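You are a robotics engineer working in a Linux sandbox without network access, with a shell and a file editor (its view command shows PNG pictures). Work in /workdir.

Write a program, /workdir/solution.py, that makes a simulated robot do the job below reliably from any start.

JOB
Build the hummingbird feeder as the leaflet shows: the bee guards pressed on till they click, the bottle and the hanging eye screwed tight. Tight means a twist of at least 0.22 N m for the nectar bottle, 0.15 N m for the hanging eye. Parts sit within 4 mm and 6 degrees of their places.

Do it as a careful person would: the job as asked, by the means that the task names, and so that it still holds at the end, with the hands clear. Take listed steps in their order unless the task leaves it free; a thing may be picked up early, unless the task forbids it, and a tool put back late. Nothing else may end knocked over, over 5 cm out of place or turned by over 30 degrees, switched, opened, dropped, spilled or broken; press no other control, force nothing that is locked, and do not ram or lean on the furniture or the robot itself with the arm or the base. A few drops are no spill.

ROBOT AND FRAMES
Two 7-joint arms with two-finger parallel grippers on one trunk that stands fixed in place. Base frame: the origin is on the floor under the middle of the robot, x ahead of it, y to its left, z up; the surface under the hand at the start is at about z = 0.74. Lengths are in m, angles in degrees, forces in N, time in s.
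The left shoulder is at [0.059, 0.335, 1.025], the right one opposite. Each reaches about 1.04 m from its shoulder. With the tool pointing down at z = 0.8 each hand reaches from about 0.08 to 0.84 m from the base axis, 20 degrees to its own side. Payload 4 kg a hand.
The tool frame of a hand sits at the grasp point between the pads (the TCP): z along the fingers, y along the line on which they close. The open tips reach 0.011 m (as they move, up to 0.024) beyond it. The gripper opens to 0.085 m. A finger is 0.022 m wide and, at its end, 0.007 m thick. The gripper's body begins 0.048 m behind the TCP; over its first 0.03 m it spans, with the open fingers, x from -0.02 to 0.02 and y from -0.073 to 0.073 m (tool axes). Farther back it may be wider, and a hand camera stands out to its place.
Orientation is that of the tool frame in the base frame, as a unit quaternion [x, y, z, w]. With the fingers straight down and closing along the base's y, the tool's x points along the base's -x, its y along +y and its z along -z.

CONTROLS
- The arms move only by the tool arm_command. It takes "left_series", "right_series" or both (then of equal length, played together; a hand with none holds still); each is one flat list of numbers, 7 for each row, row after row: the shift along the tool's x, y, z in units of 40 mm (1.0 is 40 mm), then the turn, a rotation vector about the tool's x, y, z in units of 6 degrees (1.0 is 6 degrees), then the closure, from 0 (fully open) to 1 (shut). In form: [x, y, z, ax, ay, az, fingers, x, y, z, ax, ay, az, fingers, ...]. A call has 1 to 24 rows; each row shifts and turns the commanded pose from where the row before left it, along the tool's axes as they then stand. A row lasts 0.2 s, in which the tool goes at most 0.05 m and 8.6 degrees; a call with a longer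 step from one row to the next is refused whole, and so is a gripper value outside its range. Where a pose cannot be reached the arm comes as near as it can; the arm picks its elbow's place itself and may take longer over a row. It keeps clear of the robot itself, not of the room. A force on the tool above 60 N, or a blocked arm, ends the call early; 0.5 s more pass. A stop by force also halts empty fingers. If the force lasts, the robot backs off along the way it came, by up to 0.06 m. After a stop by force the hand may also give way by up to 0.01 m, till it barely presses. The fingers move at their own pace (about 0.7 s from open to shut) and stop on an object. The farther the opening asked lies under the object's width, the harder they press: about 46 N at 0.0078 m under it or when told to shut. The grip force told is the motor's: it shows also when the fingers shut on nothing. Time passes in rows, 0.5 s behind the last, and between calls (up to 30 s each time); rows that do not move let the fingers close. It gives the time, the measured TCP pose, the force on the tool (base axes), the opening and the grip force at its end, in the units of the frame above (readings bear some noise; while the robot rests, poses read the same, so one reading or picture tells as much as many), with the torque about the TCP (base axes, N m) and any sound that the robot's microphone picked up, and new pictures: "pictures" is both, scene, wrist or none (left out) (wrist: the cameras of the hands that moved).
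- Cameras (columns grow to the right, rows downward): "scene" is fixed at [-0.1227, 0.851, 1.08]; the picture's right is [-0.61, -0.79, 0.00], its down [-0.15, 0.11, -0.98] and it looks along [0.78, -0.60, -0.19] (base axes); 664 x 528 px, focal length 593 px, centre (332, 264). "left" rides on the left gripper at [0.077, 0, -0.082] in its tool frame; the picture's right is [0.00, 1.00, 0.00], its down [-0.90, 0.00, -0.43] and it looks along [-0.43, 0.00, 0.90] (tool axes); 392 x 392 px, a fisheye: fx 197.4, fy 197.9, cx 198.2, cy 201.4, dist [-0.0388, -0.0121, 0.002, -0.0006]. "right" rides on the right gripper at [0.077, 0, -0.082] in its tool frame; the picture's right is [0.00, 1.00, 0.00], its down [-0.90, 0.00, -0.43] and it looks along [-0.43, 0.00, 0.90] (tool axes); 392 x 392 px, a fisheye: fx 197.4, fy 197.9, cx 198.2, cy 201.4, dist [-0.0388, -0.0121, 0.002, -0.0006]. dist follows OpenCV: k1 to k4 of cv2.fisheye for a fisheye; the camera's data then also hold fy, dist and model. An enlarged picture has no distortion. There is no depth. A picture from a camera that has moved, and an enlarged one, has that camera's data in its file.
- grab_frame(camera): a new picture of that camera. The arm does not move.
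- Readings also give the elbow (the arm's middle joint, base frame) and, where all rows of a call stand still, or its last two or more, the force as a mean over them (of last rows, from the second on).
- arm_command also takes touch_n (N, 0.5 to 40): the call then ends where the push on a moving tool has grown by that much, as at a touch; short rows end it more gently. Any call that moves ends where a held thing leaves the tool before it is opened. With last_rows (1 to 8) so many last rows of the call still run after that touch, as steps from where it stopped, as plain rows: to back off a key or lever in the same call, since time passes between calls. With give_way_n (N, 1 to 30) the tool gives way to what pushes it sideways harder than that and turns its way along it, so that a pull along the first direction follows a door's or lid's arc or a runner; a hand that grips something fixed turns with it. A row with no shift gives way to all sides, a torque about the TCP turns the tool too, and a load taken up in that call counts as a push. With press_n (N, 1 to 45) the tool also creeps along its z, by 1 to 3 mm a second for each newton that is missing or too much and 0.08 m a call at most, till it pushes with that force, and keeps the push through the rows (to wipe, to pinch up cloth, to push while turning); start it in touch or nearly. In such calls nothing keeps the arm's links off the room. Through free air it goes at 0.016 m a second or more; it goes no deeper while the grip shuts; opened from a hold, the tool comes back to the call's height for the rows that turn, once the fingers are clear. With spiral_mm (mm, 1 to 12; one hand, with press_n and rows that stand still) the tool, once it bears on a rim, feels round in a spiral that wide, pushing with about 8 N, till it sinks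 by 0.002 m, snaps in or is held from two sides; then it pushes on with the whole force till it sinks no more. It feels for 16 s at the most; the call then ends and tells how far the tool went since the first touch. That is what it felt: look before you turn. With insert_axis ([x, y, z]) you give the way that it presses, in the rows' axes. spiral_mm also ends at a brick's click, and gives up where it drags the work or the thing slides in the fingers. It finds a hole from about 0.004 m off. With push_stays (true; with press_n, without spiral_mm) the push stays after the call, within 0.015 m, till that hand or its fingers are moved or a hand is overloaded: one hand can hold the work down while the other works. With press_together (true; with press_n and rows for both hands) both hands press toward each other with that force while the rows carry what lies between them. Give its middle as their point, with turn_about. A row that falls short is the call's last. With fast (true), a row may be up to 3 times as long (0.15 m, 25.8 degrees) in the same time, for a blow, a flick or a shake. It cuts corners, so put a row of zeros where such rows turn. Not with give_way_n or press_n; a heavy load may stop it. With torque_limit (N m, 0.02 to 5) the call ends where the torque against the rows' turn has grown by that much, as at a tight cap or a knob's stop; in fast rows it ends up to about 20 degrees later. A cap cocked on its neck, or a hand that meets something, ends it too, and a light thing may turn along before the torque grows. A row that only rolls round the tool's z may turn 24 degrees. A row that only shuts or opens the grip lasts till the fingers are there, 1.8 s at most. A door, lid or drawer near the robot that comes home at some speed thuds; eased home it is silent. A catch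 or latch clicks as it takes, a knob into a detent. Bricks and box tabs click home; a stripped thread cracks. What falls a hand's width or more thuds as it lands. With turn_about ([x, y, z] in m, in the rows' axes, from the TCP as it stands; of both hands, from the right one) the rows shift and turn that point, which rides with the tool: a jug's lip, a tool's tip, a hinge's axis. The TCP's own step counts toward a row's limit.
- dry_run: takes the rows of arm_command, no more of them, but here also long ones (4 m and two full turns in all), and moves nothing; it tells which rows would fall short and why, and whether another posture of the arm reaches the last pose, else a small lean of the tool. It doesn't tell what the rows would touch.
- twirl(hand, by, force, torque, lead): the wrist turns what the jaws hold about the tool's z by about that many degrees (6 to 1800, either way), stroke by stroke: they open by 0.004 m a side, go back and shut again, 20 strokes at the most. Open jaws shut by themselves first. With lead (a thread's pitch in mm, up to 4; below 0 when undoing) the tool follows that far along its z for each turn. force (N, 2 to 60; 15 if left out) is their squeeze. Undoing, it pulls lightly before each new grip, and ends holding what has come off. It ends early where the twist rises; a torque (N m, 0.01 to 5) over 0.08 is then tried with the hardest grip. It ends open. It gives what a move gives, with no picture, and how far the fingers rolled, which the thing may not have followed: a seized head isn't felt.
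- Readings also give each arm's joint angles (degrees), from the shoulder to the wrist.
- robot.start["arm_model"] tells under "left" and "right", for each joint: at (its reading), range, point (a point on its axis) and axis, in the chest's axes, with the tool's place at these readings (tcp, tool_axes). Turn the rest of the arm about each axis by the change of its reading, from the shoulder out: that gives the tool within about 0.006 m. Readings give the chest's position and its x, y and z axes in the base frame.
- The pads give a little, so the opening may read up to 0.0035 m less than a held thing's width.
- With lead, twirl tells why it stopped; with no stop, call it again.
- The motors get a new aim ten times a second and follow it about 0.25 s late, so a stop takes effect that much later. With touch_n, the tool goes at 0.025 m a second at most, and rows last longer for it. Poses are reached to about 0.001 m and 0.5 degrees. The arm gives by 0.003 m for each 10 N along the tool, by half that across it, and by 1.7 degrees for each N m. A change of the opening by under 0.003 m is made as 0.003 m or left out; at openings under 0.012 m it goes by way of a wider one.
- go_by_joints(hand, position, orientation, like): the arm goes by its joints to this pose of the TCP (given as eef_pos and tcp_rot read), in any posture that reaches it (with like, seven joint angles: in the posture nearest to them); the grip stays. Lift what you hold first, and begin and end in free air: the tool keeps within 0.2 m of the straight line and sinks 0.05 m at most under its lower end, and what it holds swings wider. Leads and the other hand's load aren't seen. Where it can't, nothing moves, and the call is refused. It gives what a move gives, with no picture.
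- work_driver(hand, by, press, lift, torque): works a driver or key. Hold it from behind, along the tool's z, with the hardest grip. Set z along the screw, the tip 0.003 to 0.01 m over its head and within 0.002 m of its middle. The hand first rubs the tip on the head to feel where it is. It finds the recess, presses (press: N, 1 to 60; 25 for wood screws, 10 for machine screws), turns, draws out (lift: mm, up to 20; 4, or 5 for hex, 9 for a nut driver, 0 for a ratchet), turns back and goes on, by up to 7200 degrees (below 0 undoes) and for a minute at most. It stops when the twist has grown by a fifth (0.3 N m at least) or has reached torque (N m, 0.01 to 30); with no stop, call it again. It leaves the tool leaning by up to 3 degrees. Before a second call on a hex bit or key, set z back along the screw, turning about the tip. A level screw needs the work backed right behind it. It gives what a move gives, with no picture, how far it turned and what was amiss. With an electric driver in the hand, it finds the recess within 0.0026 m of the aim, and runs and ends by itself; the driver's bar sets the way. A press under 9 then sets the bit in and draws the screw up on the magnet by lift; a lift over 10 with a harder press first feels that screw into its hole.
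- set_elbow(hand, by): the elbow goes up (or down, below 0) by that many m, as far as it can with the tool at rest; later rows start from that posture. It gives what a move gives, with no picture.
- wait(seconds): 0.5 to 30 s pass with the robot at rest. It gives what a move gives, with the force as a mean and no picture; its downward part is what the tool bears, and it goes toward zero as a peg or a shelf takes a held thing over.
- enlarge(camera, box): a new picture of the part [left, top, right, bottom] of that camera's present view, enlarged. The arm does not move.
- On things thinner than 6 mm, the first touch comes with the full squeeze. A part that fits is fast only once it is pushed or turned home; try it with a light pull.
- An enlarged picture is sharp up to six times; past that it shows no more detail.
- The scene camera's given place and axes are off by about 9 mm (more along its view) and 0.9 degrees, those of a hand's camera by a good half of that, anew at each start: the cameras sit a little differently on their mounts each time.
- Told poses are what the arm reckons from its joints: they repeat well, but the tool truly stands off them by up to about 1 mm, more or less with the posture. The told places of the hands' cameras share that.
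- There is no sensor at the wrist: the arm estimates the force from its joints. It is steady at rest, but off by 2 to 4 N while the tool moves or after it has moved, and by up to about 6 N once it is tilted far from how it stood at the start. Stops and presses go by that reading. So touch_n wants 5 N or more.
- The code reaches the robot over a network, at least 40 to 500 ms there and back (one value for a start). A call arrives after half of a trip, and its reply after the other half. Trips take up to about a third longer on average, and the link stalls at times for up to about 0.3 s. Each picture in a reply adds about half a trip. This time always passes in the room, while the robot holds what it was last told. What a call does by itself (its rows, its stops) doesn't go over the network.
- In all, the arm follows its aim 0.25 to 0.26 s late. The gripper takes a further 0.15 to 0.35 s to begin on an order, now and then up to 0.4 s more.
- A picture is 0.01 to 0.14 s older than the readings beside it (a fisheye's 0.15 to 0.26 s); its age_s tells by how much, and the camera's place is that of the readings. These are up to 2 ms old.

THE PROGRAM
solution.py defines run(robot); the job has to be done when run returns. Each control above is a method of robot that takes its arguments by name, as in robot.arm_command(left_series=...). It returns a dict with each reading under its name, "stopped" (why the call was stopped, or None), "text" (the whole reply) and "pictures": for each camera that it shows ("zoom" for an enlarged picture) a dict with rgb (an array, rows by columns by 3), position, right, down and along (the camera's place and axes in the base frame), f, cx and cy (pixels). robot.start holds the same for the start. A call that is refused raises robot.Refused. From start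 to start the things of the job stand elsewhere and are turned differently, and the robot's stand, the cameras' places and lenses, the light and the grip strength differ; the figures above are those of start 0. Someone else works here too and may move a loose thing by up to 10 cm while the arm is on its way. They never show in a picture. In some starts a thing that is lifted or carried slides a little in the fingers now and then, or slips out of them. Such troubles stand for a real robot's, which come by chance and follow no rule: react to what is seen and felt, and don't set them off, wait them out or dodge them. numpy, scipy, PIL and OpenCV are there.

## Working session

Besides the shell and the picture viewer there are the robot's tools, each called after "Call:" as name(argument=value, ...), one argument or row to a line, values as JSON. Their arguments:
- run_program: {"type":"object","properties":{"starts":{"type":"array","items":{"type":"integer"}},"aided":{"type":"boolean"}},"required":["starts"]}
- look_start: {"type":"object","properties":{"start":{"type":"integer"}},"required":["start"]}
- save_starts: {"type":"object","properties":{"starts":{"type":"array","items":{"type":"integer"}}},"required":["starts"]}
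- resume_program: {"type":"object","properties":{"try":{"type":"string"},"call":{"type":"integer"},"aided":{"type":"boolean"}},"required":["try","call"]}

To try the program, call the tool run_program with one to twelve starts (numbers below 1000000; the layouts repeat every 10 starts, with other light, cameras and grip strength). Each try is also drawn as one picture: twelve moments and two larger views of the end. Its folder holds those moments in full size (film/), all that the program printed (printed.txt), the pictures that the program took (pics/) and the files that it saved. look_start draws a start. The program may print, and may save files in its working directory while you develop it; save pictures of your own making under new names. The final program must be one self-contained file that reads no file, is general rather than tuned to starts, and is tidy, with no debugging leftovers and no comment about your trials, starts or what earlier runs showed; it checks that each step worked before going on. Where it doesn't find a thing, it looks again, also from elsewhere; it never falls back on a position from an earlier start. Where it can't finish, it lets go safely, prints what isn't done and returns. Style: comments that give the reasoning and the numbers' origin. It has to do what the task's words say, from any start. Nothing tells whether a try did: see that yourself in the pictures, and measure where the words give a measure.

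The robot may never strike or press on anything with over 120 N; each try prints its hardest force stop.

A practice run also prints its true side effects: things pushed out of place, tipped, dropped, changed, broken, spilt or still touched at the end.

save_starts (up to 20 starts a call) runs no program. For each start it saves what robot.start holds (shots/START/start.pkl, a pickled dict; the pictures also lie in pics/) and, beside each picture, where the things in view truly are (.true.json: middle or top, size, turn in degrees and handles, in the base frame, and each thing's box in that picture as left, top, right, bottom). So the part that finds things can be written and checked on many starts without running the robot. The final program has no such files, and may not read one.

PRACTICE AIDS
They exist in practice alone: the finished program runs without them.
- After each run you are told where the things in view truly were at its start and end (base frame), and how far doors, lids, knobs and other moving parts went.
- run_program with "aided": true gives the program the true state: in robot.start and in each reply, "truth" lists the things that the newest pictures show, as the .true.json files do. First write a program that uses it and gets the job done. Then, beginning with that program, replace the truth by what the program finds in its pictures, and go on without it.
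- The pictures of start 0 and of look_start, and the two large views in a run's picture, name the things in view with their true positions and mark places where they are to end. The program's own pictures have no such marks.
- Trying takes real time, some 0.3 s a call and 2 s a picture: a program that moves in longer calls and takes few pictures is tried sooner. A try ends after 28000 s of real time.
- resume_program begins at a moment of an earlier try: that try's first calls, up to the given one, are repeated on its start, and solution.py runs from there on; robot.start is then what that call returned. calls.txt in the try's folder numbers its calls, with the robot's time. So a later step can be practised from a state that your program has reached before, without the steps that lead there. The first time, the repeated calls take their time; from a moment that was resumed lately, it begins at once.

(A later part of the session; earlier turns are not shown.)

Call:
run_program(
  starts=[220,221,222,223,224,225,226,227,228,229],
)

```text
start 220: the program ran to its end; ended at 949 s after 573 calls; force stops 0; side effects: none; picture: runs/043_start220/film.png
truly, at the start (base frame, m): feeder base middle [0.72, 0.257, 0.767], turned 91.0 degrees; perch ring middle [0.74, 0.492, 0.747], turned -136.0 degrees; gasket middle [0.534, 0.274, 0.743], turned 100.0 degrees; feeder flower middle [0.585, 0.01, 0.747], turned 26.0 degrees; feeder flower middle [0.715, -0.046, 0.747], turned 58.0 degrees; feeder flower middle [0.66, -0.252, 0.747], turned 138.0 degrees; feeder flower middle [0.551, -0.096, 0.747], turned 89.0 degrees; feeder flower middle [0.691, -0.178, 0.747], turned -15.0 degrees; ant moat middle [0.706, 0.077, 0.75], turned -106.0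 degrees; bee guard middle [0.521, -0.144, 0.747], turned -50.0 degrees; bee guard middle [0.51, 0.224, 0.747], turned 60.0 degrees; bee guard middle [0.817, -0.051, 0.747], turned 140.0 degrees; bee guard middle [0.763, -0.11, 0.747], turned 180.0 degrees; bee guard middle [0.497, 0.055, 0.747], turned -147.0 degrees; nectar bottle middle [0.58, 0.196, 0.769], turned -86.0 degrees; hanging eye middle [0.636, -0.054, 0.748], turned -54.0 degrees
truly, at the end (base frame, m): feeder base middle [0.71, 0.262, 0.767], turned 29.0 degrees; perch ring middle [0.708, 0.262, 0.755], turned 101.0 degrees; feeder flower middle [0.732, 0.222, 0.777], turned 29.0 degrees; feeder flower middle [0.668, 0.281, 0.777], turned 30.0 degrees; feeder flower middle [0.678, 0.228, 0.777], turned 101.0 degrees; feeder flower middle [0.715, 0.308, 0.777], turned -43.0 degrees; feeder flower middle [0.754, 0.271, 0.777], turned -116.0 degrees; ant moat middle [0.709, 0.263, 0.901], turned -168.0 degrees; bee guard middle [0.732, 0.222, 0.792], turned -111.0 degrees; bee guard middle [0.668, 0.282, 0.792], turned 2.0 degrees; bee guard middle [0.678, 0.228, 0.792], turned 95.0 degrees; bee guard middle [0.716, 0.308, 0.792], turned 134.0 degrees; bee guard middle [0.755, 0.271, 0.792], turned 152.0 degrees; nectar bottle middle [0.71, 0.262, 0.848], turned -22.0 degrees; hanging eye middle [0.71, 0.262, 0.933], turned -13.0 degrees
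The feeder is built.

start 221: the program ran to its end; ended at 820 s after 617 calls; force stops 0; side effects: none; picture: runs/043_start221/film.png
truly, at the start (base frame, m): feeder base middle [0.626, 0.237, 0.767], turned -2.0 degrees; perch ring middle [0.687, 0.497, 0.747], turned 41.0 degrees; gasket middle [0.59, 0.118, 0.743], turned -75.0 degrees; feeder flower middle [0.703, 0.107, 0.747], turned -171.0 degrees; feeder flower middle [0.547, -0.004, 0.747], turned -20.0 degrees; feeder flower middle [0.615, -0.274, 0.747], turned 170.0 degrees; feeder flower middle [0.709, -0.27, 0.747], turned -161.0 degrees; feeder flower middle [0.563, -0.123, 0.747], turned 166.0 degrees; ant moat middle [0.703, -0.202, 0.75], turned -178.0 degrees; bee guard middle [0.641, -0.226, 0.747], turned -74.0 degrees; bee guard middle [0.723, -0.077, 0.747], turned 175.0 degrees; bee guard middle [0.813, 0.177, 0.747], turned -59.0 degrees; bee guard middle [0.716, -0.139, 0.747], turned 88.0 degrees; bee guard middle [0.761, -0.083, 0.747], turned -113.0 degrees; nectar bottle middle [0.843, 0.014, 0.769], turned -118.0 degrees; hanging eye middle [0.611, 0.003, 0.748], turned 84.0 degrees
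truly, at the end (base frame, m): feeder base middle [0.644, 0.231, 0.767], turned -71.0 degrees; perch ring middle [0.643, 0.229, 0.755], turned -70.0 degrees; gasket middle [0.643, 0.232, 0.773], turned 173.0 degrees; feeder flower middle [0.644, 0.185, 0.777], turned 145.0 degrees; feeder flower middle [0.669, 0.269, 0.777], turned -142.0 degrees; feeder flower middle [0.6, 0.216, 0.777], turned -144.0 degrees; feeder flower middle [0.687, 0.218, 0.777], turned 73.0 degrees; feeder flower middle [0.615, 0.268, 0.777], turned 145.0 degrees; ant moat middle [0.644, 0.231, 0.901], turned 171.0 degrees; bee guard middle [0.616, 0.268, 0.792], turned -135.0 degrees; bee guard middle [0.687, 0.218, 0.792], turned 86.0 degrees; bee guard middle [0.644, 0.185, 0.792], turned -148.0 degrees; bee guard middle [0.6, 0.216, 0.792], turned 43.0 degrees; bee guard middle [0.67, 0.269, 0.792], turned 158.0 degrees; nectar bottle middle [0.644, 0.231, 0.848], turned -20.0 degrees; hanging eye middle [0.644, 0.231, 0.933], turned -174.0 degrees
The feeder is built.

start 222: the program ran to its end; ended at 1056 s after 712 calls; force stops 0; side effects: none; picture: runs/043_start222/film.png
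truly, at the start (base frame, m): feeder base middle [0.749, 0.257, 0.767], turned 78.0 degrees; perch ring middle [0.663, 0.594, 0.747], turned -72.0 degrees; gasket middle [0.531, 0.283, 0.743], turned 111.0 degrees; feeder flower middle [0.618, -0.018, 0.747], turned -31.0 degrees; feeder flower middle [0.668, 0.135, 0.747], turned -19.0 degrees; feeder flower middle [0.54, -0.031, 0.747], turned -40.0 degrees; feeder flower middle [0.892, 0.005, 0.747], turned -42.0 degrees; feeder flower middle [0.672, -0.077, 0.747], turned 163.0 degrees; ant moat middle [0.73, -0.224, 0.75], turned -21.0 degrees; bee guard middle [0.503, 0.147, 0.747], turned 48.0 degrees; bee guard middle [0.541, 0.144, 0.747], turned -100.0 degrees; bee guard middle [0.726, -0.067, 0.747], turned -117.0 degrees; bee guard middle [0.792, 0.054, 0.747], turned 92.0 degrees; bee guard middle [0.583, -0.212, 0.747], turned -7.0 degrees; nectar bottle middle [0.607, 0.267, 0.769], turned -86.0 degrees; hanging eye middle [0.637, -0.259, 0.748], turned 25.0 degrees
truly, at the end (base frame, m): feeder base middle [0.717, 0.258, 0.767], turned 7.0 degrees; perch ring middle [0.717, 0.259, 0.755], turned -134.0 degrees; gasket middle [0.716, 0.258, 0.773], turned 109.0 degrees; feeder flower middle [0.685, 0.292, 0.777], turned -64.0 degrees; feeder flower middle [0.675, 0.239, 0.777], turned 80.0 degrees; feeder flower middle [0.739, 0.299, 0.777], turned -136.0 degrees; feeder flower middle [0.763, 0.25, 0.777], turned 151.0 degrees; feeder flower middle [0.723, 0.212, 0.777], turned 152.0 degrees; ant moat middle [0.717, 0.258, 0.901], turned -60.0 degrees; bee guard middle [0.675, 0.239, 0.792], turned -21.0 degrees; bee guard middle [0.762, 0.25, 0.792], turned 176.0 degrees; bee guard middle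 [0.739, 0.299, 0.792], turned 8.0 degrees; bee guard middle [0.686, 0.292, 0.792], turned -44.0 degrees; nectar bottle middle [0.717, 0.258, 0.848], turned 146.0 degrees; hanging eye middle [0.717, 0.259, 0.933], turned -113.0 degrees
hanging eye: it does not go on
The feeder is built.

start 223: the program ran to its end; ended at 857 s after 663 calls; force stops 0; side effects: none; picture: runs/043_start223/film.png
truly, at the start (base frame, m): feeder base middle [0.748, 0.214, 0.767], turned 87.0 degrees; perch ring middle [0.608, 0.479, 0.747], turned 81.0 degrees; gasket middle [0.595, 0.206, 0.743], turned 160.0 degrees; feeder flower middle [0.562, 0.268, 0.747], turned -116.0 degrees; feeder flower middle [0.739, -0.105, 0.747], turned 84.0 degrees; feeder flower middle [0.635, 0.1, 0.747], turned 102.0 degrees; feeder flower middle [0.518, -0.289, 0.747], turned -133.0 degrees; feeder flower middle [0.795, -0.204, 0.747], turned -172.0 degrees; ant moat middle [0.562, 0.09, 0.75], turned -48.0 degrees; bee guard middle [0.476, 0.326, 0.747], turned -58.0 degrees; bee guard middle [0.529, -0.105, 0.747], turned 63.0 degrees; bee guard middle [0.729, -0.156, 0.747], turned 90.0 degrees; bee guard middle [0.604, -0.186, 0.747], turned 173.0 degrees; bee guard middle [0.6, -0.254, 0.747], turned 95.0 degrees; nectar bottle middle [0.769, 0.032, 0.769], turned 71.0 degrees; hanging eye middle [0.672, -0.126, 0.748], turned 82.0 degrees
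truly, at the end (base frame, m): feeder base middle [0.709, 0.217, 0.767], turned 12.0 degrees; perch ring middle [0.708, 0.218, 0.755], turned -131.0 degrees; gasket middle [0.709, 0.217, 0.773], turned 110.0 degrees; feeder flower middle [0.72, 0.173, 0.777], turned 157.0 degrees; feeder flower middle [0.728, 0.26, 0.777], turned 13.0 degrees; feeder flower middle [0.755, 0.213, 0.777], turned 85.0 degrees; feeder flower middle [0.675, 0.248, 0.777], turned -131.0 degrees; feeder flower middle [0.67, 0.194, 0.777], turned 13.0 degrees; ant moat middle [0.709, 0.218, 0.901], turned -94.0 degrees; bee guard middle [0.67, 0.194, 0.792], turned -117.0 degrees; bee guard middle [0.719, 0.172, 0.792], turned 0.0 degrees; bee guard middle [0.675, 0.248, 0.792], turned 12.0 degrees; bee guard middle [0.755, 0.213, 0.792], turned 126.0 degrees; bee guard middle [0.728, 0.259, 0.792], turned 81.0 degrees; nectar bottle middle [0.709, 0.217, 0.848], turned -28.0 degrees; hanging eye middle [0.709, 0.217, 0.933], turned 78.0 degrees
hanging eye: stopped in row 20 (right hand): the held thing left the tool; the commanded pose is now the measured one
The feeder is built.

start 224: the program ran to its end; ended at 763 s after 585 calls; force stops 0; side effects: none; picture: runs/043_start224/film.png
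truly, at the start (base frame, m): feeder base middle [0.756, 0.242, 0.767], turned 43.0 degrees; perch ring middle [0.704, 0.548, 0.747], turned -25.0 degrees; gasket middle [0.503, 0.443, 0.743], turned 20.0 degrees; feeder flower middle [0.518, -0.117, 0.747], turned -110.0 degrees; feeder flower middle [0.535, 0.248, 0.747], turned -134.0 degrees; feeder flower middle [0.746, 0.083, 0.747], turned -112.0 degrees; feeder flower middle [0.609, 0.059, 0.747], turned 142.0 degrees; feeder flower middle [0.689, 0.009, 0.747], turned 64.0 degrees; ant moat middle [0.652, -0.075, 0.75], turned -63.0 degrees; bee guard middle [0.596, 0.227, 0.747], turned 136.0 degrees; bee guard middle [0.688, 0.078, 0.747], turned 162.0 degrees; bee guard middle [0.719, -0.069, 0.747], turned 5.0 degrees; bee guard middle [0.865, -0.049, 0.747], turned -87.0 degrees; bee guard middle [0.787, -0.055, 0.747], turned 29.0 degrees; nectar bottle middle [0.484, 0.154, 0.769], turned 6.0 degrees; hanging eye middle [0.545, 0.025, 0.748], turned 69.0 degrees
truly, at the end (base frame, m): feeder base middle [0.707, 0.242, 0.767], turned -19.0 degrees; perch ring middle [0.706, 0.241, 0.755], turned -91.0 degrees; gasket middle [0.707, 0.243, 0.773], turned 18.0 degrees; feeder flower middle [0.661, 0.242, 0.777], turned -91.0 degrees; feeder flower middle [0.744, 0.269, 0.777], turned 125.0 degrees; feeder flower middle [0.693, 0.286, 0.777], turned -162.0 degrees; feeder flower middle [0.692, 0.198, 0.777], turned 52.0 degrees; feeder flower middle [0.743, 0.215, 0.777], turned 54.0 degrees; ant moat middle [0.707, 0.243, 0.901], turned -100.0 degrees; bee guard middle [0.743, 0.215, 0.792], turned 131.0 degrees; bee guard middle [0.744, 0.269, 0.792], turned 125.0 degrees; bee guard middle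 [0.693, 0.286, 0.792], turned -32.0 degrees; bee guard middle [0.692, 0.199, 0.792], turned -126.0 degrees; bee guard middle [0.661, 0.243, 0.792], turned -1.0 degrees; nectar bottle middle [0.707, 0.242, 0.848], turned -119.0 degrees; hanging eye middle [0.707, 0.242, 0.933], turned 66.0 degrees
The feeder is built.

start 225: the program ran to its end; ended at 750 s after 604 calls; force stops 0; side effects: none; picture: runs/043_start225/film.png
truly, at the start (base frame, m): feeder base middle [0.686, 0.282, 0.767], turned -66.0 degrees; perch ring middle [0.702, 0.534, 0.747], turned -28.0 degrees; gasket middle [0.533, 0.35, 0.743], turned -172.0 degrees; feeder flower middle [0.537, 0.187, 0.747], turned -174.0 degrees; feeder flower middle [0.505, 0.28, 0.747], turned 6.0 degrees; feeder flower middle [0.569, -0.253, 0.747], turned -72.0 degrees; feeder flower middle [0.684, -0.283, 0.747], turned -26.0 degrees; feeder flower middle [0.574, 0.073, 0.747], turned -89.0 degrees; ant moat middle [0.543, -0.153, 0.75], turned 108.0 degrees; bee guard middle [0.798, 0.122, 0.747], turned 131.0 degrees; bee guard middle [0.601, -0.093, 0.747], turned 39.0 degrees; bee guard middle [0.674, -0.015, 0.747], turned 41.0 degrees; bee guard middle [0.725, -0.126, 0.747], turned 147.0 degrees; bee guard middle [0.508, -0.299, 0.747], turned -51.0 degrees; nectar bottle middle [0.693, 0.093, 0.769], turned -33.0 degrees; hanging eye middle [0.831, -0.112, 0.748], turned 10.0 degrees
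truly, at the end (base frame, m): feeder base middle [0.7, 0.274, 0.767], turned -166.0 degrees; perch ring middle [0.701, 0.276, 0.755], turned -94.0 degrees; gasket middle [0.701, 0.275, 0.773], turned 86.0 degrees; feeder flower middle [0.739, 0.299, 0.777], turned 50.0 degrees; feeder flower middle [0.735, 0.245, 0.777], turned -22.0 degrees; feeder flower middle [0.689, 0.319, 0.777], turned -94.0 degrees; feeder flower middle [0.654, 0.277, 0.777], turned -22.0 degrees; feeder flower middle [0.683, 0.232, 0.777], turned -165.0 degrees; ant moat middle [0.7, 0.275, 0.901], turned 69.0 degrees; bee guard middle [0.654, 0.278, 0.792], turned 75.0 degrees; bee guard middle [0.736, 0.245, 0.792], turned -73.0 degrees; bee guard middle [0.683, 0.232, 0.792], turned -72.0 degrees; bee guard middle [0.739, 0.299, 0.792], turned 81.0 degrees; bee guard middle [0.689, 0.319, 0.792], turned -90.0 degrees; nectar bottle middle [0.7, 0.274, 0.848], turned -118.0 degrees; hanging eye middle [0.7, 0.275, 0.933], turned -143.0 degrees
nectar bottle: stopped in row 6 (left hand): the held thing left the tool; the commanded pose is now the measured one
The feeder is built.

start 226: the program ran to its end; ended at 845 s after 614 calls; force stops 0; side effects: none; picture: runs/043_start226/film.png
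truly, at the start (base frame, m): feeder base middle [0.672, 0.134, 0.767], turned 6.0 degrees; perch ring middle [0.702, 0.499, 0.747], turned 91.0 degrees; gasket middle [0.546, 0.281, 0.743], turned 102.0 degrees; feeder flower middle [0.532, -0.21, 0.747], turned 173.0 degrees; feeder flower middle [0.627, -0.385, 0.747], turned -6.0 degrees; feeder flower middle [0.769, -0.172, 0.747], turned -109.0 degrees; feeder flower middle [0.553, -0.312, 0.747], turned 106.0 degrees; feeder flower middle [0.933, -0.194, 0.747], turned -164.0 degrees; ant moat middle [0.537, 0.053, 0.75], turned -64.0 degrees; bee guard middle [0.705, -0.228, 0.747], turned -26.0 degrees; bee guard middle [0.561, -0.136, 0.747], turned -78.0 degrees; bee guard middle [0.693, 0.021, 0.747], turned -164.0 degrees; bee guard middle [0.657, -0.014, 0.747], turned -151.0 degrees; bee guard middle [0.658, -0.233, 0.747], turned 136.0 degrees; nectar bottle middle [0.528, -0.04, 0.769], turned -174.0 degrees; hanging eye middle [0.751, -0.073, 0.748], turned 42.0 degrees
truly, at the end (base frame, m): feeder base middle [0.684, 0.129, 0.767], turned -66.0 degrees; perch ring middle [0.684, 0.128, 0.755], turned -66.0 degrees; gasket middle [0.684, 0.129, 0.773], turned -91.0 degrees; feeder flower middle [0.689, 0.082, 0.777], turned 150.0 degrees; feeder flower middle [0.728, 0.119, 0.777], turned 6.0 degrees; feeder flower middle [0.653, 0.162, 0.777], turned -138.0 degrees; feeder flower middle [0.707, 0.169, 0.777], turned 78.0 degrees; feeder flower middle [0.642, 0.11, 0.777], turned 78.0 degrees; ant moat middle [0.684, 0.129, 0.901], turned -119.0 degrees; bee guard middle [0.642, 0.11, 0.792], turned -80.0 degrees; bee guard middle [0.707, 0.168, 0.792], turned -160.0 degrees; bee guard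 middle [0.688, 0.083, 0.792], turned 113.0 degrees; bee guard middle [0.729, 0.119, 0.792], turned 129.0 degrees; bee guard middle [0.653, 0.163, 0.792], turned 68.0 degrees; nectar bottle middle [0.684, 0.129, 0.848], turned 18.0 degrees; hanging eye middle [0.684, 0.128, 0.933], turned 79.0 degrees
The feeder is built.

start 227: the program ran to its end; ended at 895 s after 621 calls; force stops 0; side effects: none; picture: runs/043_start227/film.png
truly, at the start (base frame, m): feeder base middle [0.749, 0.142, 0.767], turned 24.0 degrees; perch ring middle [0.686, 0.417, 0.747], turned -15.0 degrees; gasket middle [0.57, 0.147, 0.743], turned -119.0 degrees; feeder flower middle [0.602, 0.064, 0.747], turned 132.0 degrees; feeder flower middle [0.53, 0.071, 0.747], turned 110.0 degrees; feeder flower middle [0.823, -0.001, 0.747], turned -113.0 degrees; feeder flower middle [0.65, -0.276, 0.747], turned -7.0 degrees; feeder flower middle [0.591, -0.18, 0.747], turned -66.0 degrees; ant moat middle [0.659, -0.1, 0.75], turned 74.0 degrees; bee guard middle [0.595, 0.244, 0.747], turned -83.0 degrees; bee guard middle [0.581, -0.033, 0.747], turned 135.0 degrees; bee guard middle [0.546, -0.077, 0.747], turned -171.0 degrees; bee guard middle [0.72, -0.078, 0.747], turned 132.0 degrees; bee guard middle [0.656, -0.201, 0.747], turned -143.0 degrees; nectar bottle middle [0.764, -0.29, 0.769], turned 107.0 degrees; hanging eye middle [0.718, -0.001, 0.748], turned 26.0 degrees
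truly, at the end (base frame, m): feeder base middle [0.688, 0.155, 0.767], turned -41.0 degrees; perch ring middle [0.689, 0.153, 0.755], turned -39.0 degrees; gasket middle [0.688, 0.155, 0.773], turned -121.0 degrees; feeder flower middle [0.713, 0.115, 0.777], turned 103.0 degrees; feeder flower middle [0.646, 0.172, 0.777], turned 103.0 degrees; feeder flower middle [0.733, 0.165, 0.777], turned 103.0 degrees; feeder flower middle [0.659, 0.12, 0.777], turned -113.0 degrees; feeder flower middle [0.692, 0.201, 0.777], turned -113.0 degrees; ant moat middle [0.688, 0.156, 0.901], turned 15.0 degrees; bee guard middle [0.712, 0.116, 0.792], turned -140.0 degrees; bee guard middle [0.733, 0.165, 0.792], turned 76.0 degrees; bee guard middle [0.692, 0.201, 0.792], turned 158.0 degrees; bee guard middle [0.646, 0.173, 0.792], turned 52.0 degrees; bee guard middle [0.658, 0.12, 0.792], turned 174.0 degrees; nectar bottle middle [0.688, 0.155, 0.848], turned 180.0 degrees; hanging eye middle [0.688, 0.155, 0.933], turned 55.0 degrees
The feeder is built.

start 228: the program ran to its end; ended at 948 s after 641 calls; force stops 0; side effects: none; picture: runs/043_start228/film.png
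truly, at the start (base frame, m): feeder base middle [0.714, 0.18, 0.767], turned -113.0 degrees; perch ring middle [0.716, 0.415, 0.747], turned -4.0 degrees; gasket middle [0.554, 0.389, 0.743], turned 96.0 degrees; feeder flower middle [0.762, -0.166, 0.747], turned 100.0 degrees; feeder flower middle [0.568, 0.052, 0.747], turned 164.0 degrees; feeder flower middle [0.541, 0.12, 0.747], turned 1.0 degrees; feeder flower middle [0.875, -0.25, 0.747], turned -42.0 degrees; feeder flower middle [0.653, -0.414, 0.747], turned -107.0 degrees; ant moat middle [0.583, -0.166, 0.75], turned 41.0 degrees; bee guard middle [0.717, -0.246, 0.747], turned -147.0 degrees; bee guard middle [0.637, -0.262, 0.747], turned 65.0 degrees; bee guard middle [0.814, -0.325, 0.747], turned 173.0 degrees; bee guard middle [0.505, -0.211, 0.747], turned 68.0 degrees; bee guard middle [0.559, -0.297, 0.747], turned 92.0 degrees; nectar bottle middle [0.751, -0.004, 0.769], turned -42.0 degrees; hanging eye middle [0.689, -0.167, 0.748], turned -79.0 degrees
truly, at the end (base frame, m): feeder base middle [0.693, 0.175, 0.767], turned 177.0 degrees; perch ring middle [0.694, 0.176, 0.755], turned -112.0 degrees; gasket middle [0.693, 0.176, 0.773], turned 80.0 degrees; feeder flower middle [0.65, 0.192, 0.777], turned -38.0 degrees; feeder flower middle [0.718, 0.137, 0.777], turned 178.0 degrees; feeder flower middle [0.665, 0.139, 0.777], turned -39.0 degrees; feeder flower middle [0.737, 0.187, 0.777], turned 177.0 degrees; ant moat middle [0.693, 0.176, 0.901], turned 26.0 degrees; bee guard middle [0.65, 0.192, 0.792], turned 171.0 degrees; bee guard middle [0.696, 0.221, 0.792], turned 8.0 degrees; bee guard middle [0.664, 0.14, 0.792], turned 115.0 degrees; bee guard middle [0.718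, 0.137, 0.792], turned 42.0 degrees; bee guard middle [0.737, 0.187, 0.792], turned 81.0 degrees; nectar bottle middle [0.693, 0.175, 0.848], turned 120.0 degrees; hanging eye middle [0.693, 0.175, 0.933], turned -120.0 degrees
nectar bottle: the left hand fell short
The feeder is built.

start 229: the program ran to its end; ended at 840 s after 567 calls; force stops 0; side effects: none; picture: runs/043_start229/film.png
truly, at the start (base frame, m): feeder base middle [0.69, 0.2, 0.767], turned -90.0 degrees; perch ring middle [0.743, 0.448, 0.747], turned 51.0 degrees; gasket middle [0.53, 0.447, 0.743], turned -104.0 degrees; feeder flower middle [0.522, 0.115, 0.747], turned -104.0 degrees; feeder flower middle [0.57, -0.306, 0.747], turned 89.0 degrees; feeder flower middle [0.848, -0.001, 0.747], turned -114.0 degrees; feeder flower middle [0.693, -0.205, 0.747], turned -10.0 degrees; feeder flower middle [0.566, -0.074, 0.747], turned 84.0 degrees; ant moat middle [0.528, 0.202, 0.75], turned 23.0 degrees; bee guard middle [0.663, -0.094, 0.747], turned 50.0 degrees; bee guard middle [0.826, 0.151, 0.747], turned -96.0 degrees; bee guard middle [0.589, 0.047, 0.747], turned 92.0 degrees; bee guard middle [0.566, 0.087, 0.747], turned -174.0 degrees; bee guard middle [0.576, 0.002, 0.747], turned -103.0 degrees; nectar bottle middle [0.726, 0.041, 0.769], turned 20.0 degrees; hanging eye middle [0.506, -0.038, 0.748], turned 137.0 degrees
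truly, at the end (base frame, m): feeder base middle [0.704, 0.188, 0.767], turned -155.0 degrees; perch ring middle [0.704, 0.188, 0.755], turned -11.0 degrees; gasket middle [0.704, 0.189, 0.773], turned 80.0 degrees; feeder flower middle [0.745, 0.167, 0.777], turned -82.0 degrees; feeder flower middle [0.658, 0.182, 0.777], turned 134.0 degrees; feeder flower middle [0.737, 0.22, 0.777], turned 133.0 degrees; feeder flower middle [0.696, 0.143, 0.777], turned -83.0 degrees; feeder flower middle [0.684, 0.23, 0.777], turned 61.0 degrees; ant moat middle [0.705, 0.189, 0.901], turned -34.0 degrees; bee guard middle [0.696, 0.143, 0.792], turned -51.0 degrees; bee guard middle [0.659, 0.182, 0.792], turned -179.0 degrees; bee guard middle [0.745, 0.166, 0.792], turned -8.0 degrees; bee guard middle [0.684, 0.23, 0.792], turned 115.0 degrees; bee guard middle [0.738, 0.22, 0.792], turned -158.0 degrees; nectar bottle middle [0.704, 0.188, 0.848], turned -32.0 degrees; hanging eye middle [0.704, 0.188, 0.933], turned 143.0 degrees
The feeder is built.
```

```bash
cd /workdir; wc -c solution.py src/*; sed -n 1,420p solution.py
```

```text
124811 solution.py
  3789 src/1_base.py
  6703 src/2_shapes.py
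 20179 src/3_vision.py
 20208 src/4_room.py
 11841 src/5_arm.py
 20951 src/6_plan.py
 41140 src/7_job.py
249622 total
"""Builds the hummingbird feeder in the leaflet's order.

The hand cameras find each part by its colour and fit its outline to it. The
part in the fingers and the place it goes to are measured from the same spot, so
that the camera's errors cancel, and every step is checked by eye or by feel
before the next one begins. After a failed step it looks again and retries.
Lengths are in m and angles in degrees, unless marked as mm.
"""
from contextlib import suppress
from dataclasses import dataclass, field
from functools import cached_property, lru_cache
from itertools import product

import cv2
import numpy as np
from scipy.spatial.transform import Rotation

MM = 1e-3
UP = np.array([0.0, 0.0, 1.0])
FLAT = np.array([1.0, 1.0, 0.0])


class Trouble(Exception):
    """A step did not go as planned; the job looks again and retries it."""


# A picture that makes no sense to the measuring code is a failed step like any other.
FAILURES = (Trouble, ValueError, ArithmeticError, LookupError, AttributeError, TypeError, cv2.error)


# ---------------------------------------------------------------- geometry

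def spin(vector):
    """Rotation matrix of a rotation vector in degrees."""
    return cv2.Rodrigues(np.radians(np.asarray(vector, float)))[0]


def turn_of(R):
    """Rotation vector of a rotation matrix, in degrees."""
    return np.degrees(Rotation.from_matrix(R).as_rotvec())


def level(azimuth):
    """The level unit vector with that azimuth."""
    return np.array([np.cos(np.radians(azimuth)), np.sin(np.radians(azimuth)), 0.0])


def azimuth(vector):
    return np.degrees(np.arctan2(vector[1], vector[0]))


def nearest(angle, to, period=360):
    """The angle plus that multiple of the period which brings it nearest to another."""
    return to + (angle - to + period / 2) % period - period / 2


def aim(side, tilt=0):
    """Tool axes with the camera towards the azimuth side and the fingers tilted that way from straight down."""
    return spin(UP * side) @ spin((0, -tilt, 0)) @ np.diag([1.0, -1.0, -1.0])


def swing(start, end):
    """The smallest rotation that takes one direction into another, as a rotation vector."""
    pivot = np.cross(start, end)
    sine = np.linalg.norm(pivot)
    return pivot * np.degrees(np.arctan2(sine, start @ end)) / max(sine, 1e-9)


def apart(a, b):
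    """Distance as seen from above."""
    return float(np.hypot(a[0] - b[0], a[1] - b[1]))


def ramp(value, low, high):
    return np.clip((value - low) / (high - low), 0, 1)


@dataclass
class Pose:
    p: np.ndarray
    R: np.ndarray = field(default_factory=lambda: np.eye(3))

    def __matmul__(self, other):
        return Pose(self.p + self.R @ other.p, self.R @ other.R)

    def __add__(self, shift):
        return Pose(self.p + shift, self.R)

    def __call__(self, points):
        return np.asarray(points) @ self.R.T + self.p

    def inverse(self):
        return Pose(-self.R.T @ self.p, self.R.T)

    def nudged(self, step):
        """Shifted by step[:3] and turned about its own origin by step[3:6], both in base axes."""
        return Pose(self.p + step[:3], spin(step[3:6]) @ self.R)

    def turned(self, vector, about):
        """Turned by that rotation vector about a point, both in the base frame."""
        return Pose(about + spin(vector) @ (self.p - about), spin(vector) @ self.R)

    def near(self, other, distance, angle):
        return np.linalg.norm(self.p - other.p) < distance and np.linalg.norm(turn_of(self.R.T @ other.R)) < angle

    @property
    def axis(self):
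        return self.R[:, 2]

    @property
    def lean(self):
        """Angle between its z and the vertical."""
        return float(np.degrees(np.arccos(np.clip(self.R[2, 2], -1, 1))))

    @property
    def yaw(self):
        return azimuth(self.R[:, 0])


# ------------------------------------------------------------------ shapes
# Sizes in mm, measured on close pictures of the parts. A part's frame has its
# origin in the middle of its foot and z along its axis, as it sits on the feeder.

def lathe(profile, at=(0, 0), sides=24):
    """Corners of a convex turned solid; the profile holds (radius, height) pairs."""
    angles = np.arange(sides) * 2 * np.pi / sides
    return np.array([[at[0] + r * np.cos(a), at[1] + r * np.sin(a), z]
                     for r, z in profile for a in angles]) * MM


def hoop(section, sides=32):
    """A ring with that cross-section, cut into convex wedges."""
    rims = lathe(section, sides=sides).reshape(len(section), sides, 3)
    return [np.vstack([rims[:, k - 1], rims[:, k]]) for k in range(sides)]


def box(xs, ys, zs):
    return np.array([[x, y, z] for x in xs for y in ys for z in zs]) * MM


def tube(radius, middle, height):
    """Cross-section of a round tube, for hoop()."""
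    return [(middle + radius * np.cos(a), height + radius * np.sin(a)) for a in np.arange(12) * np.pi / 6]


def fives(radius):
    """Five places on a circle, the first one on the x axis."""
    return [radius * level(72 * k)[:2] for k in range(5)]


@dataclass(eq=False)
class Shape:
    solids: dict                                  # colour -> convex solids of that colour
    creases: list = field(default_factory=list)   # (x, y, z, radius): rims that show only by their shading
    period: float = 0                             # it looks the same after this turn; 0 if it is round

    @cached_property
    def pieces(self):
        return [solid for solids in self.solids.values() for solid in solids]

    @cached_property
    def corners(self):
        return np.vstack(self.pieces)

    @cached_property
    def middle(self):
        heights = self.corners[:, 2] if self.solids else np.array(self.creases)[:, 2] * MM
        return UP * (heights.min() + heights.max()) / 2

    @cached_property
    def radius(self):
        return float(np.linalg.norm(self.corners - self.middle, axis=1).max())

    @property
    def turns(self):
        """The turns about its axis that a search has to try."""
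        return np.arange(-0.5, 0.5, 1 / 12) * self.period if self.period else (0,)

    def resting(self, middle, floor, lean=0, yaw=0):
        """Its pose on a floor of that height, with its middle over that point and its axis leaning towards the yaw."""
        return self.lying_as(spin(UP * yaw) @ spin((0, lean, 0)), middle, floor)

    def lying_as(self, R, middle, floor):
        return Pose((middle - R @ self.middle) * FLAT + UP * (floor - (self.corners @ R[2]).min()), R)


def moved(solid, vector, at=(0, 0, 0)):
    return Pose(np.array(at) * MM, spin(vector))(solid)


TABLE = 0.74
DECK, DECK_RADIUS, BASE_RADIUS, POST_CIRCLE, RING_RADIUS = 0.030, 0.066, 0.074, 0.046, 0.102

# What the parts go over, with heights counted from the table.
POST = Shape({}, [(0, 0, 54, 3.0), (0, 0, 52.7, 3.9)])
NECK = Shape({}, [(0, 0, 50, 11.6), (0, 0, 50, 8.8)])
STUD = Shape({'yellow': [lathe([(3, 171), (3, 180), (2.4, 181)], sides=16)]})
POSTS = Shape({}, [(*at, 54, 3.0) for at in fives(46)] + NECK.creases, 72)

BASE = Shape({'red': [lathe([(72, 0), (73.9, 4), (73.9, 8)], sides=64), lathe([(13, 30), (13, 50)]),
                      lathe([(66, 8), (66, 26), (65, 29), (62, 30)], sides=64)]
              + [lathe([(4, 30), (4, 54)], at, 12) for at in fives(46)]},
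             POSTS.creases, 72)
RING = Shape({'green': [lathe([(73, 0), (73, 13)], sides=48)]
              + hoop([(95.35, 7.3), (101.7, 7.3), (101.7, 11.3), (95.35, 11.3)], 40)
              + [moved(box((70, 97), (-4.3, 4.3), (7.4, 10.6)), UP * 72 * k) for k in range(5)]}, period=72)
GASKET = Shape({'black': hoop([(13.8, 0), (19.9, 0), (19.9, 6), (13.8, 6)])})
FLOWER = Shape({'white': [lathe([(9.6, 0), (9.6, 10)]), lathe([(15.4, 10.2), (12, 14)], sides=40)]
                + [lathe([(8.7, 11.15), (8.7, 14)], at) for at in fives(7.57)]}, [(0, 0, 14, 4.4)], 72)
DOME = lathe([(7.6, 0), (7.6, 10.3), (7.1, 12), (4.3, 14), (1.5, 15)])
GUARD = Shape({'yellow': [DOME], 'shade': [DOME]})   # its glossy rim loses its colour, but not its edge
GUARDS = Shape({'yellow': [moved(DOME, (0, 0, 0), (*at, 44.5)) for at in fives(46)]}, period=72)   # on their posts
COLLAR = lathe([(21.2, 0), (21.2, 15)])
WALL = lathe([(12.7, 15.8), (29, 43.6), (29, 107.6), (27, 112), (20.5, 115)], sides=32)
TOP, ROD = lathe([(18, 115)], sides=32), lathe([(3, 115), (3, 145)], sides=12)
CAP = Shape({'red': [TOP]})   # all that shows clearly of a standing bottle
BOTTLE = Shape({'red': [COLLAR], 'clear': [COLLAR, WALL * [28 / 29, 28 / 29, 1]], 'shade': [COLLAR, WALL],
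                'yellow': [ROD]})
MOAT = Shape({'red': [lathe([(25, 0), (26.8, 20)], sides=40)]}, [(0, 0, 20, 23.65), (0, 0, 20, 7.95), (0, 0, 20, 3.6)])
NUT = lathe([(10.6, 0), (10.6, 9.3), (3, 14.6)])
LOOP = [moved(wedge, (0, 90, 0), (0, 0, 28)) for wedge in hoop(tube(2.6, 12.35, 0), 24)]
EYE = Shape({'yellow': [NUT] + LOOP, 'shade': [NUT]}, period=180)
CROWN = Shape({'yellow': [lathe([(10.4, 9.3), (3, 14.6)])] + LOOP}, period=180)   # in the moat its side mirrors the red


def fingertip(opening):
    """How far the tips stand beyond the TCP; the fingers swing on links 57 mm long."""
    return np.sqrt(0.05715 ** 2 - (min(opening, 0.086) / 2 - 0.0049) ** 2) - 0.0326


def hand_boxes(opening):
    """The fingers, their links and the palm at that opening, as (x, y, z) ranges in mm in the tool's frame."""
    y, z = opening / 2 / MM, fingertip(opening) / MM
    finger = [((-11, 11), (y + 0.5, y + 7.5), (z - 38, z)),
              ((-13.5, 13.5), (y + 7, y + 14), (z - 40, z - 13)),
              ((-19.5, 19.5), (y + 2, y + 31), (-50, z - 38))]
    wide = 64 + y / 4.7
    return (finger + [(xs, (-ys[1], -ys[0]), zs) for xs, ys, zs in finger]
            + [((-20, 20), (-wide, wide), (-95, -48)), ((-37, 37), (-43, 43), (-145, -78))])


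# Out of the camera's sight: the camera with its bracket, the plug opposite, and the wrist.
WRIST_BOXES = [((55, 99), (-22, 22), (-110, -66)), ((-66, -30), (-25, 25), (-140, -85)),
               ((30, 87), (-45, 45), (-185, -110)), ((-48, 48), (-48, 48), (-340, -145))]


@lru_cache
def hand_points(opening_mm):
    """Points about 8 mm apart on the surface of the hand and wrist, in the tool's frame."""
    clouds = []
    for ranges in hand_boxes(opening_mm * MM) + WRIST_BOXES:
        grid = np.stack(np.meshgrid(*[np.linspace(a, b, 2 + int((b - a) / 9)) for a, b in ranges]), -1).reshape(-1, 3)
        clouds.append(grid[np.any((grid == grid.min(axis=0)) | (grid == grid.max(axis=0)), axis=1)])
    return np.vstack(clouds) * MM


# ------------------------------------------------------------------ vision

class View:
    """One picture of a hand camera, with the camera's place and colours corrected."""
    WOOD = np.array([155, 125, 77])   # the table as an average camera shows it

    def __init__(self, picture, tool, opening, mount, gains=1):
        self.picture, self.tool, self.opening = picture, tool, opening
        self.size = np.array(picture['rgb'].shape[1::-1])
        self.focal = np.array([picture['f'], picture.get('fy', picture['f'])])
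        self.middle = np.array([picture['cx'], picture['cy']])
        self.lens = picture['dist'] if picture.get('model') == 'fisheye' else None
        self.mount(mount)
        self.smooth = cv2.GaussianBlur(np.float32(picture['rgb'] * gains), (0, 0), 0.8)
        # Ratios of the channels hardly change in the hand's shadow. The 4 keeps noise in the dark small.
        log = np.log(self.smooth + 4)
        self.redness = log[..., 0] - log[..., 1]
        self.yellowness = log[..., 1] - log[..., 2]
        self.tints = {}

    def mount(self, error):
        """Corrects the told place of the camera by a shift and a turn in the tool's axes."""
        told = np.array([self.picture[name] for name in ('right', 'down', 'along')])
        self.eye = self.picture['position'] + self.tool.R @ error[:3]
        self.axes = told @ spin(self.tool.R @ error[3:]).T

    def balance(self):
        """The gains that take out the camera's colour cast. Most of the table ahead of the hand is bare wood."""
        ahead = np.stack(np.meshgrid(np.linspace(0.04, 0.3, 40), np.linspace(-0.2, 0.2, 40), [0]), -1).reshape(-1, 3)
        return self.WOOD / np.median(pick(self.smooth, self.project(self.tool.p * FLAT + UP * TABLE + ahead)), axis=0)

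    @cached_property
    def hidden(self):
        """Mask of what the hand covers, and of the dark corners round a fisheye picture."""
        mask = self.paint([box(*ranges) for ranges in hand_boxes(self.opening)], self.tool, 1)
        if self.lens is not None:
            columns, rows = np.meshgrid(*map(np.arange, self.size))
            mask[np.hypot(columns - self.middle[0], rows - self.middle[1]) > 1.03 * self.focal[0]] = 1
        return mask

    def project(self, points):
        d = (np.asarray(points) - self.eye) @ self.axes.T
        if self.lens is None:
            return d[..., :2] / np.maximum(d[..., 2:], 0.005) * self.focal + self.middle
        side = np.linalg.norm(d[..., :2], axis=-1, keepdims=True) + 1e-12
        angle = np.arctan2(side, d[..., 2:])
        bent = angle * np.polyval([*self.lens[::-1], 1], angle ** 2)
        return d[..., :2] / side * bent * self.focal + self.middle

    def meet(self, pixel, height):
        """Where the ray through that pixel reaches that height."""
        flat = (np.asarray(pixel, float) - self.middle) / self.focal
        if self.lens is not None:
            flat = cv2.fisheye.undistortPoints(flat.reshape(1, 1, 2), np.eye(3), np.array(self.lens))[0, 0]
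        ray = flat @ self.axes[:2] + self.axes[2]
        return self.eye + ray * (height - self.eye[2]) / min(ray[2], -1e-3)

    def scale(self, point):
        """Pixels per metre at that point."""
        step = self.project([point, point + self.axes[0] * MM, point + self.axes[1] * MM])
        return float(np.linalg.norm(step[1:] - step[0], axis=1).mean() / MM)

    def tint(self, colour):
        """How well each pixel fits that colour: about 0 on wood, about 1 on the part."""
        if colour not in self.tints:
            # (redness, yellowness): wood (0.21, 0.48), white (0.05, 0.1), red (over 0.8, 0.05),
            # yellow and brass (0.3, over 1), green (under -0.2, 0.4), the bottle's wall (0.3, 0.15).
            a, b, rgb = self.redness, self.yellowness, self.smooth
            tint = {
                'red': lambda: (a - 0.4 * b - 0.15) / 0.5,
                'yellow': lambda: (b + 1.5 * np.minimum(a, 0) - 0.58) / 0.5,
                'green': lambda: (0.15 - a) / 0.35,
                'white': lambda: (0.44 - np.hypot(a - 0.05, b - 0.08)) / 0.3 * ramp(rgb[..., 2], 25, 45),
                'black': lambda: np.log(100 / (rgb[..., 0] + 8)) / 0.7,
                'clear': lambda: (0.42 - b) / 0.2,
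                'wood': lambda: (0.24 - np.hypot(a - 0.22, (b - 0.52) * 0.8)) / 0.1,
                'shade': lambda: np.log(rgb @ [0.5, 1, 1] + 50) / 0.1,
            }[colour]().astype(np.float32)
            self.tints[colour] = tint if colour in ('shade', 'black') else np.clip(tint, -0.2, 1.6)
        return self.tints[colour]

    def patches(self, colour):
        """Masks of the connected patches that are clearly of that colour."""
        a, b = self.redness, self.yellowness
        mask = {
            'red': lambda: self.tint('red') > 0.7,
            'yellow': lambda: self.tint('yellow') > 0.5,
            'green': lambda: (a < -0.02) & (b > 0.25),
            'white': lambda: (self.tint('white') > 0.85) & (a < 0.15) & (self.smooth[..., 0] > 60),
            'black': lambda: (self.tint('black') > 0.6) & (np.abs(a) < 0.25) & (b < 0.36),
            'clear': lambda: (b < 0.3) & (a > 0.14) & (a < 0.7),
        }[colour]() & (self.hidden == 0)
        mask = mask.astype(np.uint8)
        if colour == 'clear':   # the blurred rim of every red thing has this colour too
            mask = cv2.morphologyEx(mask, cv2.MORPH_OPEN, np.ones((4, 4), np.uint8))
        return split(mask)

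    def area(self, colour):
        """All those patches in one mask."""
        return np.any([np.zeros(self.hidden.shape, bool), *self.patches(colour)], axis=0)

    def paint(self, solids, pose, grow=0):
        """Mask of the solids at that pose, grown by so many pixels."""
        mask = np.zeros(self.size[::-1], np.uint8)
        for solid in solids:
            hull = cv2.convexHull(np.clip(self.project(pose(solid)) * 16, -1e5, 1e5).astype(np.int32))
            cv2.fillConvexPoly(mask, hull, 1, shift=4)
        return cv2.dilate(mask, np.ones((2 * grow + 1,) * 2, np.uint8)) if grow else mask

    def hide(self, shape, pose):
        """Leaves a part in the fingers out of all later searches in this picture."""
        own = np.any([self.tint(colour) > 0.3 for colour in shape.solids], axis=0)
        self.hidden |= cv2.dilate(self.paint(shape.pieces, pose, 3) & own, np.ones((5, 5), np.uint8))

    def sees(self, pixels):
        """Whether these pixels lie in the picture and are not hidden by the hand."""
        inside = np.all((pixels > 2) & (pixels < self.size - 3), axis=-1)
        return inside & (pick(self.hidden, pixels) == 0)


def split(mask):
    """The connected patches of a mask, without the specks."""
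    count, labels, stats, _ = cv2.connectedComponentsWithStats(cv2.dilate(np.uint8(mask), np.ones((3, 3), np.uint8)))
    return [(labels == k) & (mask > 0) for k in range(1, count) if stats[k, cv2.CC_STAT_AREA] >= 45]


def centre_of(mask):
    return np.argwhere(mask).mean(axis=0)[::-1]


def pick(image, pixels):
    """The image's values at the nearest pixels."""
    column = np.clip(np.rint(pixels[..., 0]).astype(int), 0, image.shape[1] - 1)
    row = np.clip(np.rint(pixels[..., 1]).astype(int), 0, image.shape[0] - 1)
    return image[row, column]


@dataclass
class Contour:
    colour: str
    points: np.ndarray     # in the part's frame
    pixels: np.ndarray
    normals: np.ndarray    # in the picture, pointing out of the part

    def __getitem__(self, keep):
        return Contour(self.colour, self.points[keep], self.pixels[keep], self.normals[keep])


def outline(view, shape, pose, spacing=4.0):
    """The visible silhouette of each colour of the shape, and its creases, as points about so many pixels apart."""
    groups = [(colour, solids, True) for colour, solids in shape.solids.items()]
    if shape.creases:
        groups.append(('shade', [lathe([(r, z)], (x, y), 32) for x, y, z, r in shape.creases], False))
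    contours = []
    for colour, solids, merge in groups:
        ends = []
        for solid in solids:
            order = cv2.convexHull(view.project(pose(solid)).astype(np.float32), returnPoints=False)[:, 0]
            ends.append(np.stack([solid[order], solid[np.roll(order, -1)]], axis=1))
        ends = np.concatenate(ends)
        sides = np.diff(view.project(pose(ends)), axis=1)[:, 0]
        length = np.clip(np.linalg.norm(sides, axis=1), 1e-6, 500)
        run = np.cumsum(length)
        along = np.arange(spacing / 2, run[-1], spacing)
```

View /workdir/runs/043_start222/film.png

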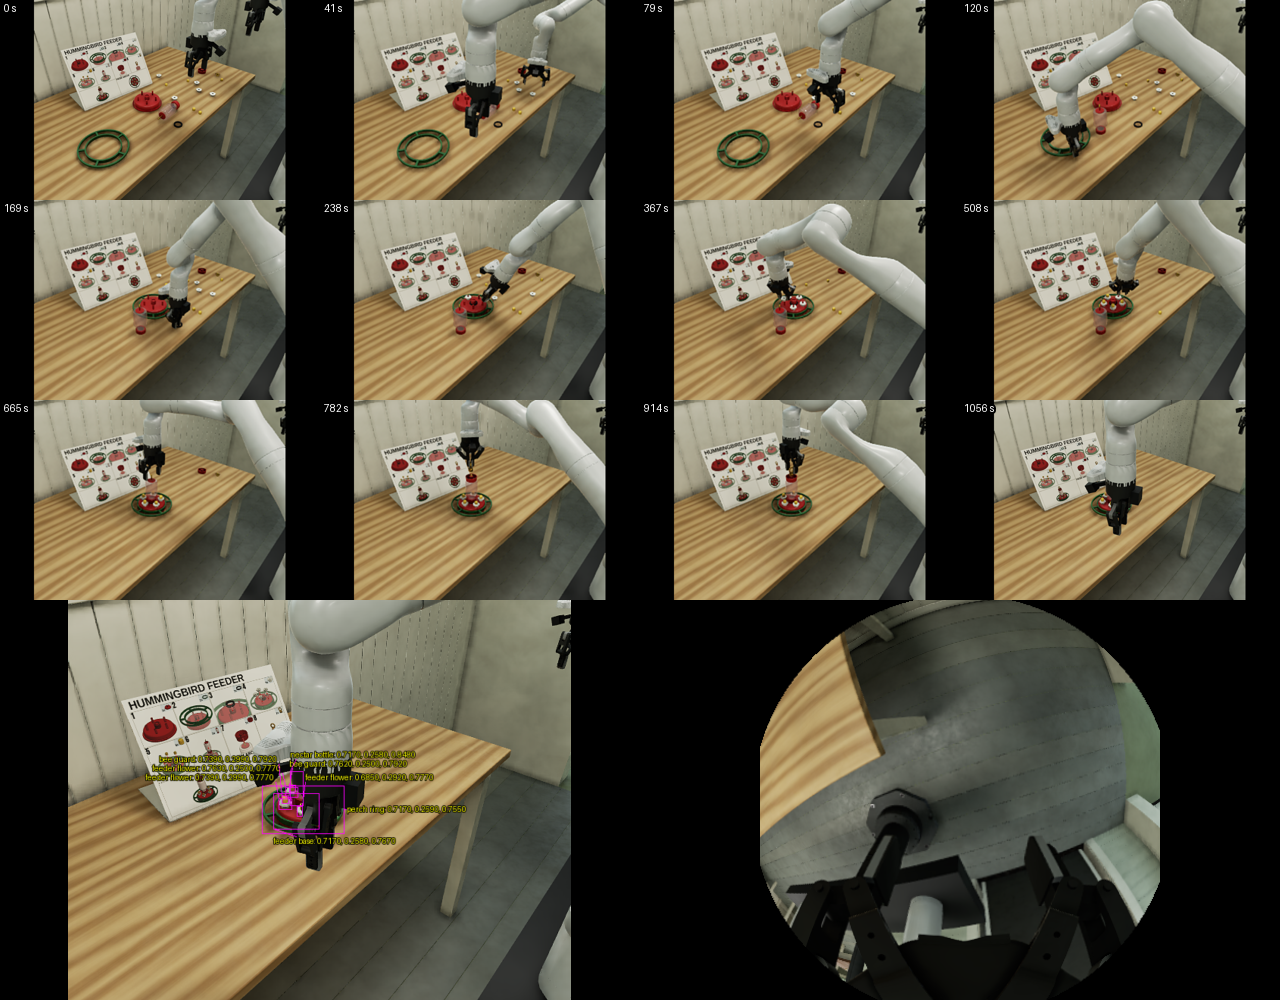

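```bash
cd /workdir; cat /tmp/ls.py; echo ----; cat /tmp/mt.py; for s in 220 222 228; do echo == $s; ls runs/043_start$s; ls runs/043_start$s/pics | grep png | tail -12; tail -5 runs/043_start$s/calls.txt | cut -c1-220; done
```

```text
import sys; LO,HI=map(int,sys.argv[3:5]); sys.argv=sys.argv[:3]
exec(open('/workdir/dev/rf.py').read().split("def view_of")[0])
d=f'/workdir/runs/{sys.argv[1]}_start{sys.argv[2]}'
ix=index(d)
out=[]
for n,f in ix.items():
    j=json.load(open(f[:-4]+'.json'))
    p=np.array(j['position']);a=np.array(j['along']); 
    hit=p+a*(0.75-p[2])/a[2]
    out.append(f"{n}:{os.path.basename(f)[4:5]}({hit[0]:.2f},{hit[1]:.2f},h{p[2]-0.74:.2f})")
print(' '.join(o for o in out if 'z(' in o and LO<int(o.split(":")[0])<HI))
----
import sys
A=sys.argv[1:]
exec(open('/workdir/dev/rf.py').read().split("def view_of")[0])
d=f'/workdir/runs/{A[0]}_start{A[1]}'; cols=int(A[2]); w=int(A[3])
ims=[]
for n in A[4:]:
    im=picture(d,int(n))['rgb']; im=cv2.resize(im,(w,w),interpolation=cv2.INTER_AREA); cv2.putText(im,n,(4,16),0,0.5,(255,0,255),1); ims.append(im)
while len(ims)%cols: ims.append(np.zeros_like(ims[0]))
Image.fromarray(np.vstack([np.hstack(ims[i:i+cols]) for i in range(0,len(ims),cols)])).save('/tmp/m.png')
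== 220
calls.txt
film
film.png
pics
printed.txt
solution.py
522_left.png
523_zoom.png
529_zoom.png
530_zoom.png
531_zoom.png
580_zoom.png
582_zoom.png
588_zoom.png
590_zoom.png
620_zoom.png
621_zoom.png
622_zoom.png
569 938.7 s enlarge
570 939.4 s dry_run
571 944.7 s arm_command
572 945.1 s dry_run
573 948.6 s arm_command
== 222
calls.txt
film
film.png
pics
printed.txt
solution.py
666_zoom.png
672_zoom.png
673_zoom.png
674_zoom.png
718_zoom.png
720_zoom.png
722_zoom.png
724_zoom.png
729_zoom.png
763_zoom.png
764_zoom.png
765_zoom.png
708 1046.1 s enlarge
709 1046.6 s dry_run
710 1051.8 s arm_command
711 1052.2 s dry_run
712 1055.8 s arm_command
== 228
calls.txt
film
film.png
pics
printed.txt
solution.py
586_zoom.png
593_zoom.png
594_zoom.png
595_zoom.png
641_zoom.png
643_zoom.png
645_zoom.png
648_zoom.png
653_zoom.png
688_zoom.png
689_zoom.png
690_zoom.png
637 939.4 s enlarge
638 939.8 s dry_run
639 944.5 s arm_command
640 944.8 s dry_run
641 948.3 s arm_command
```

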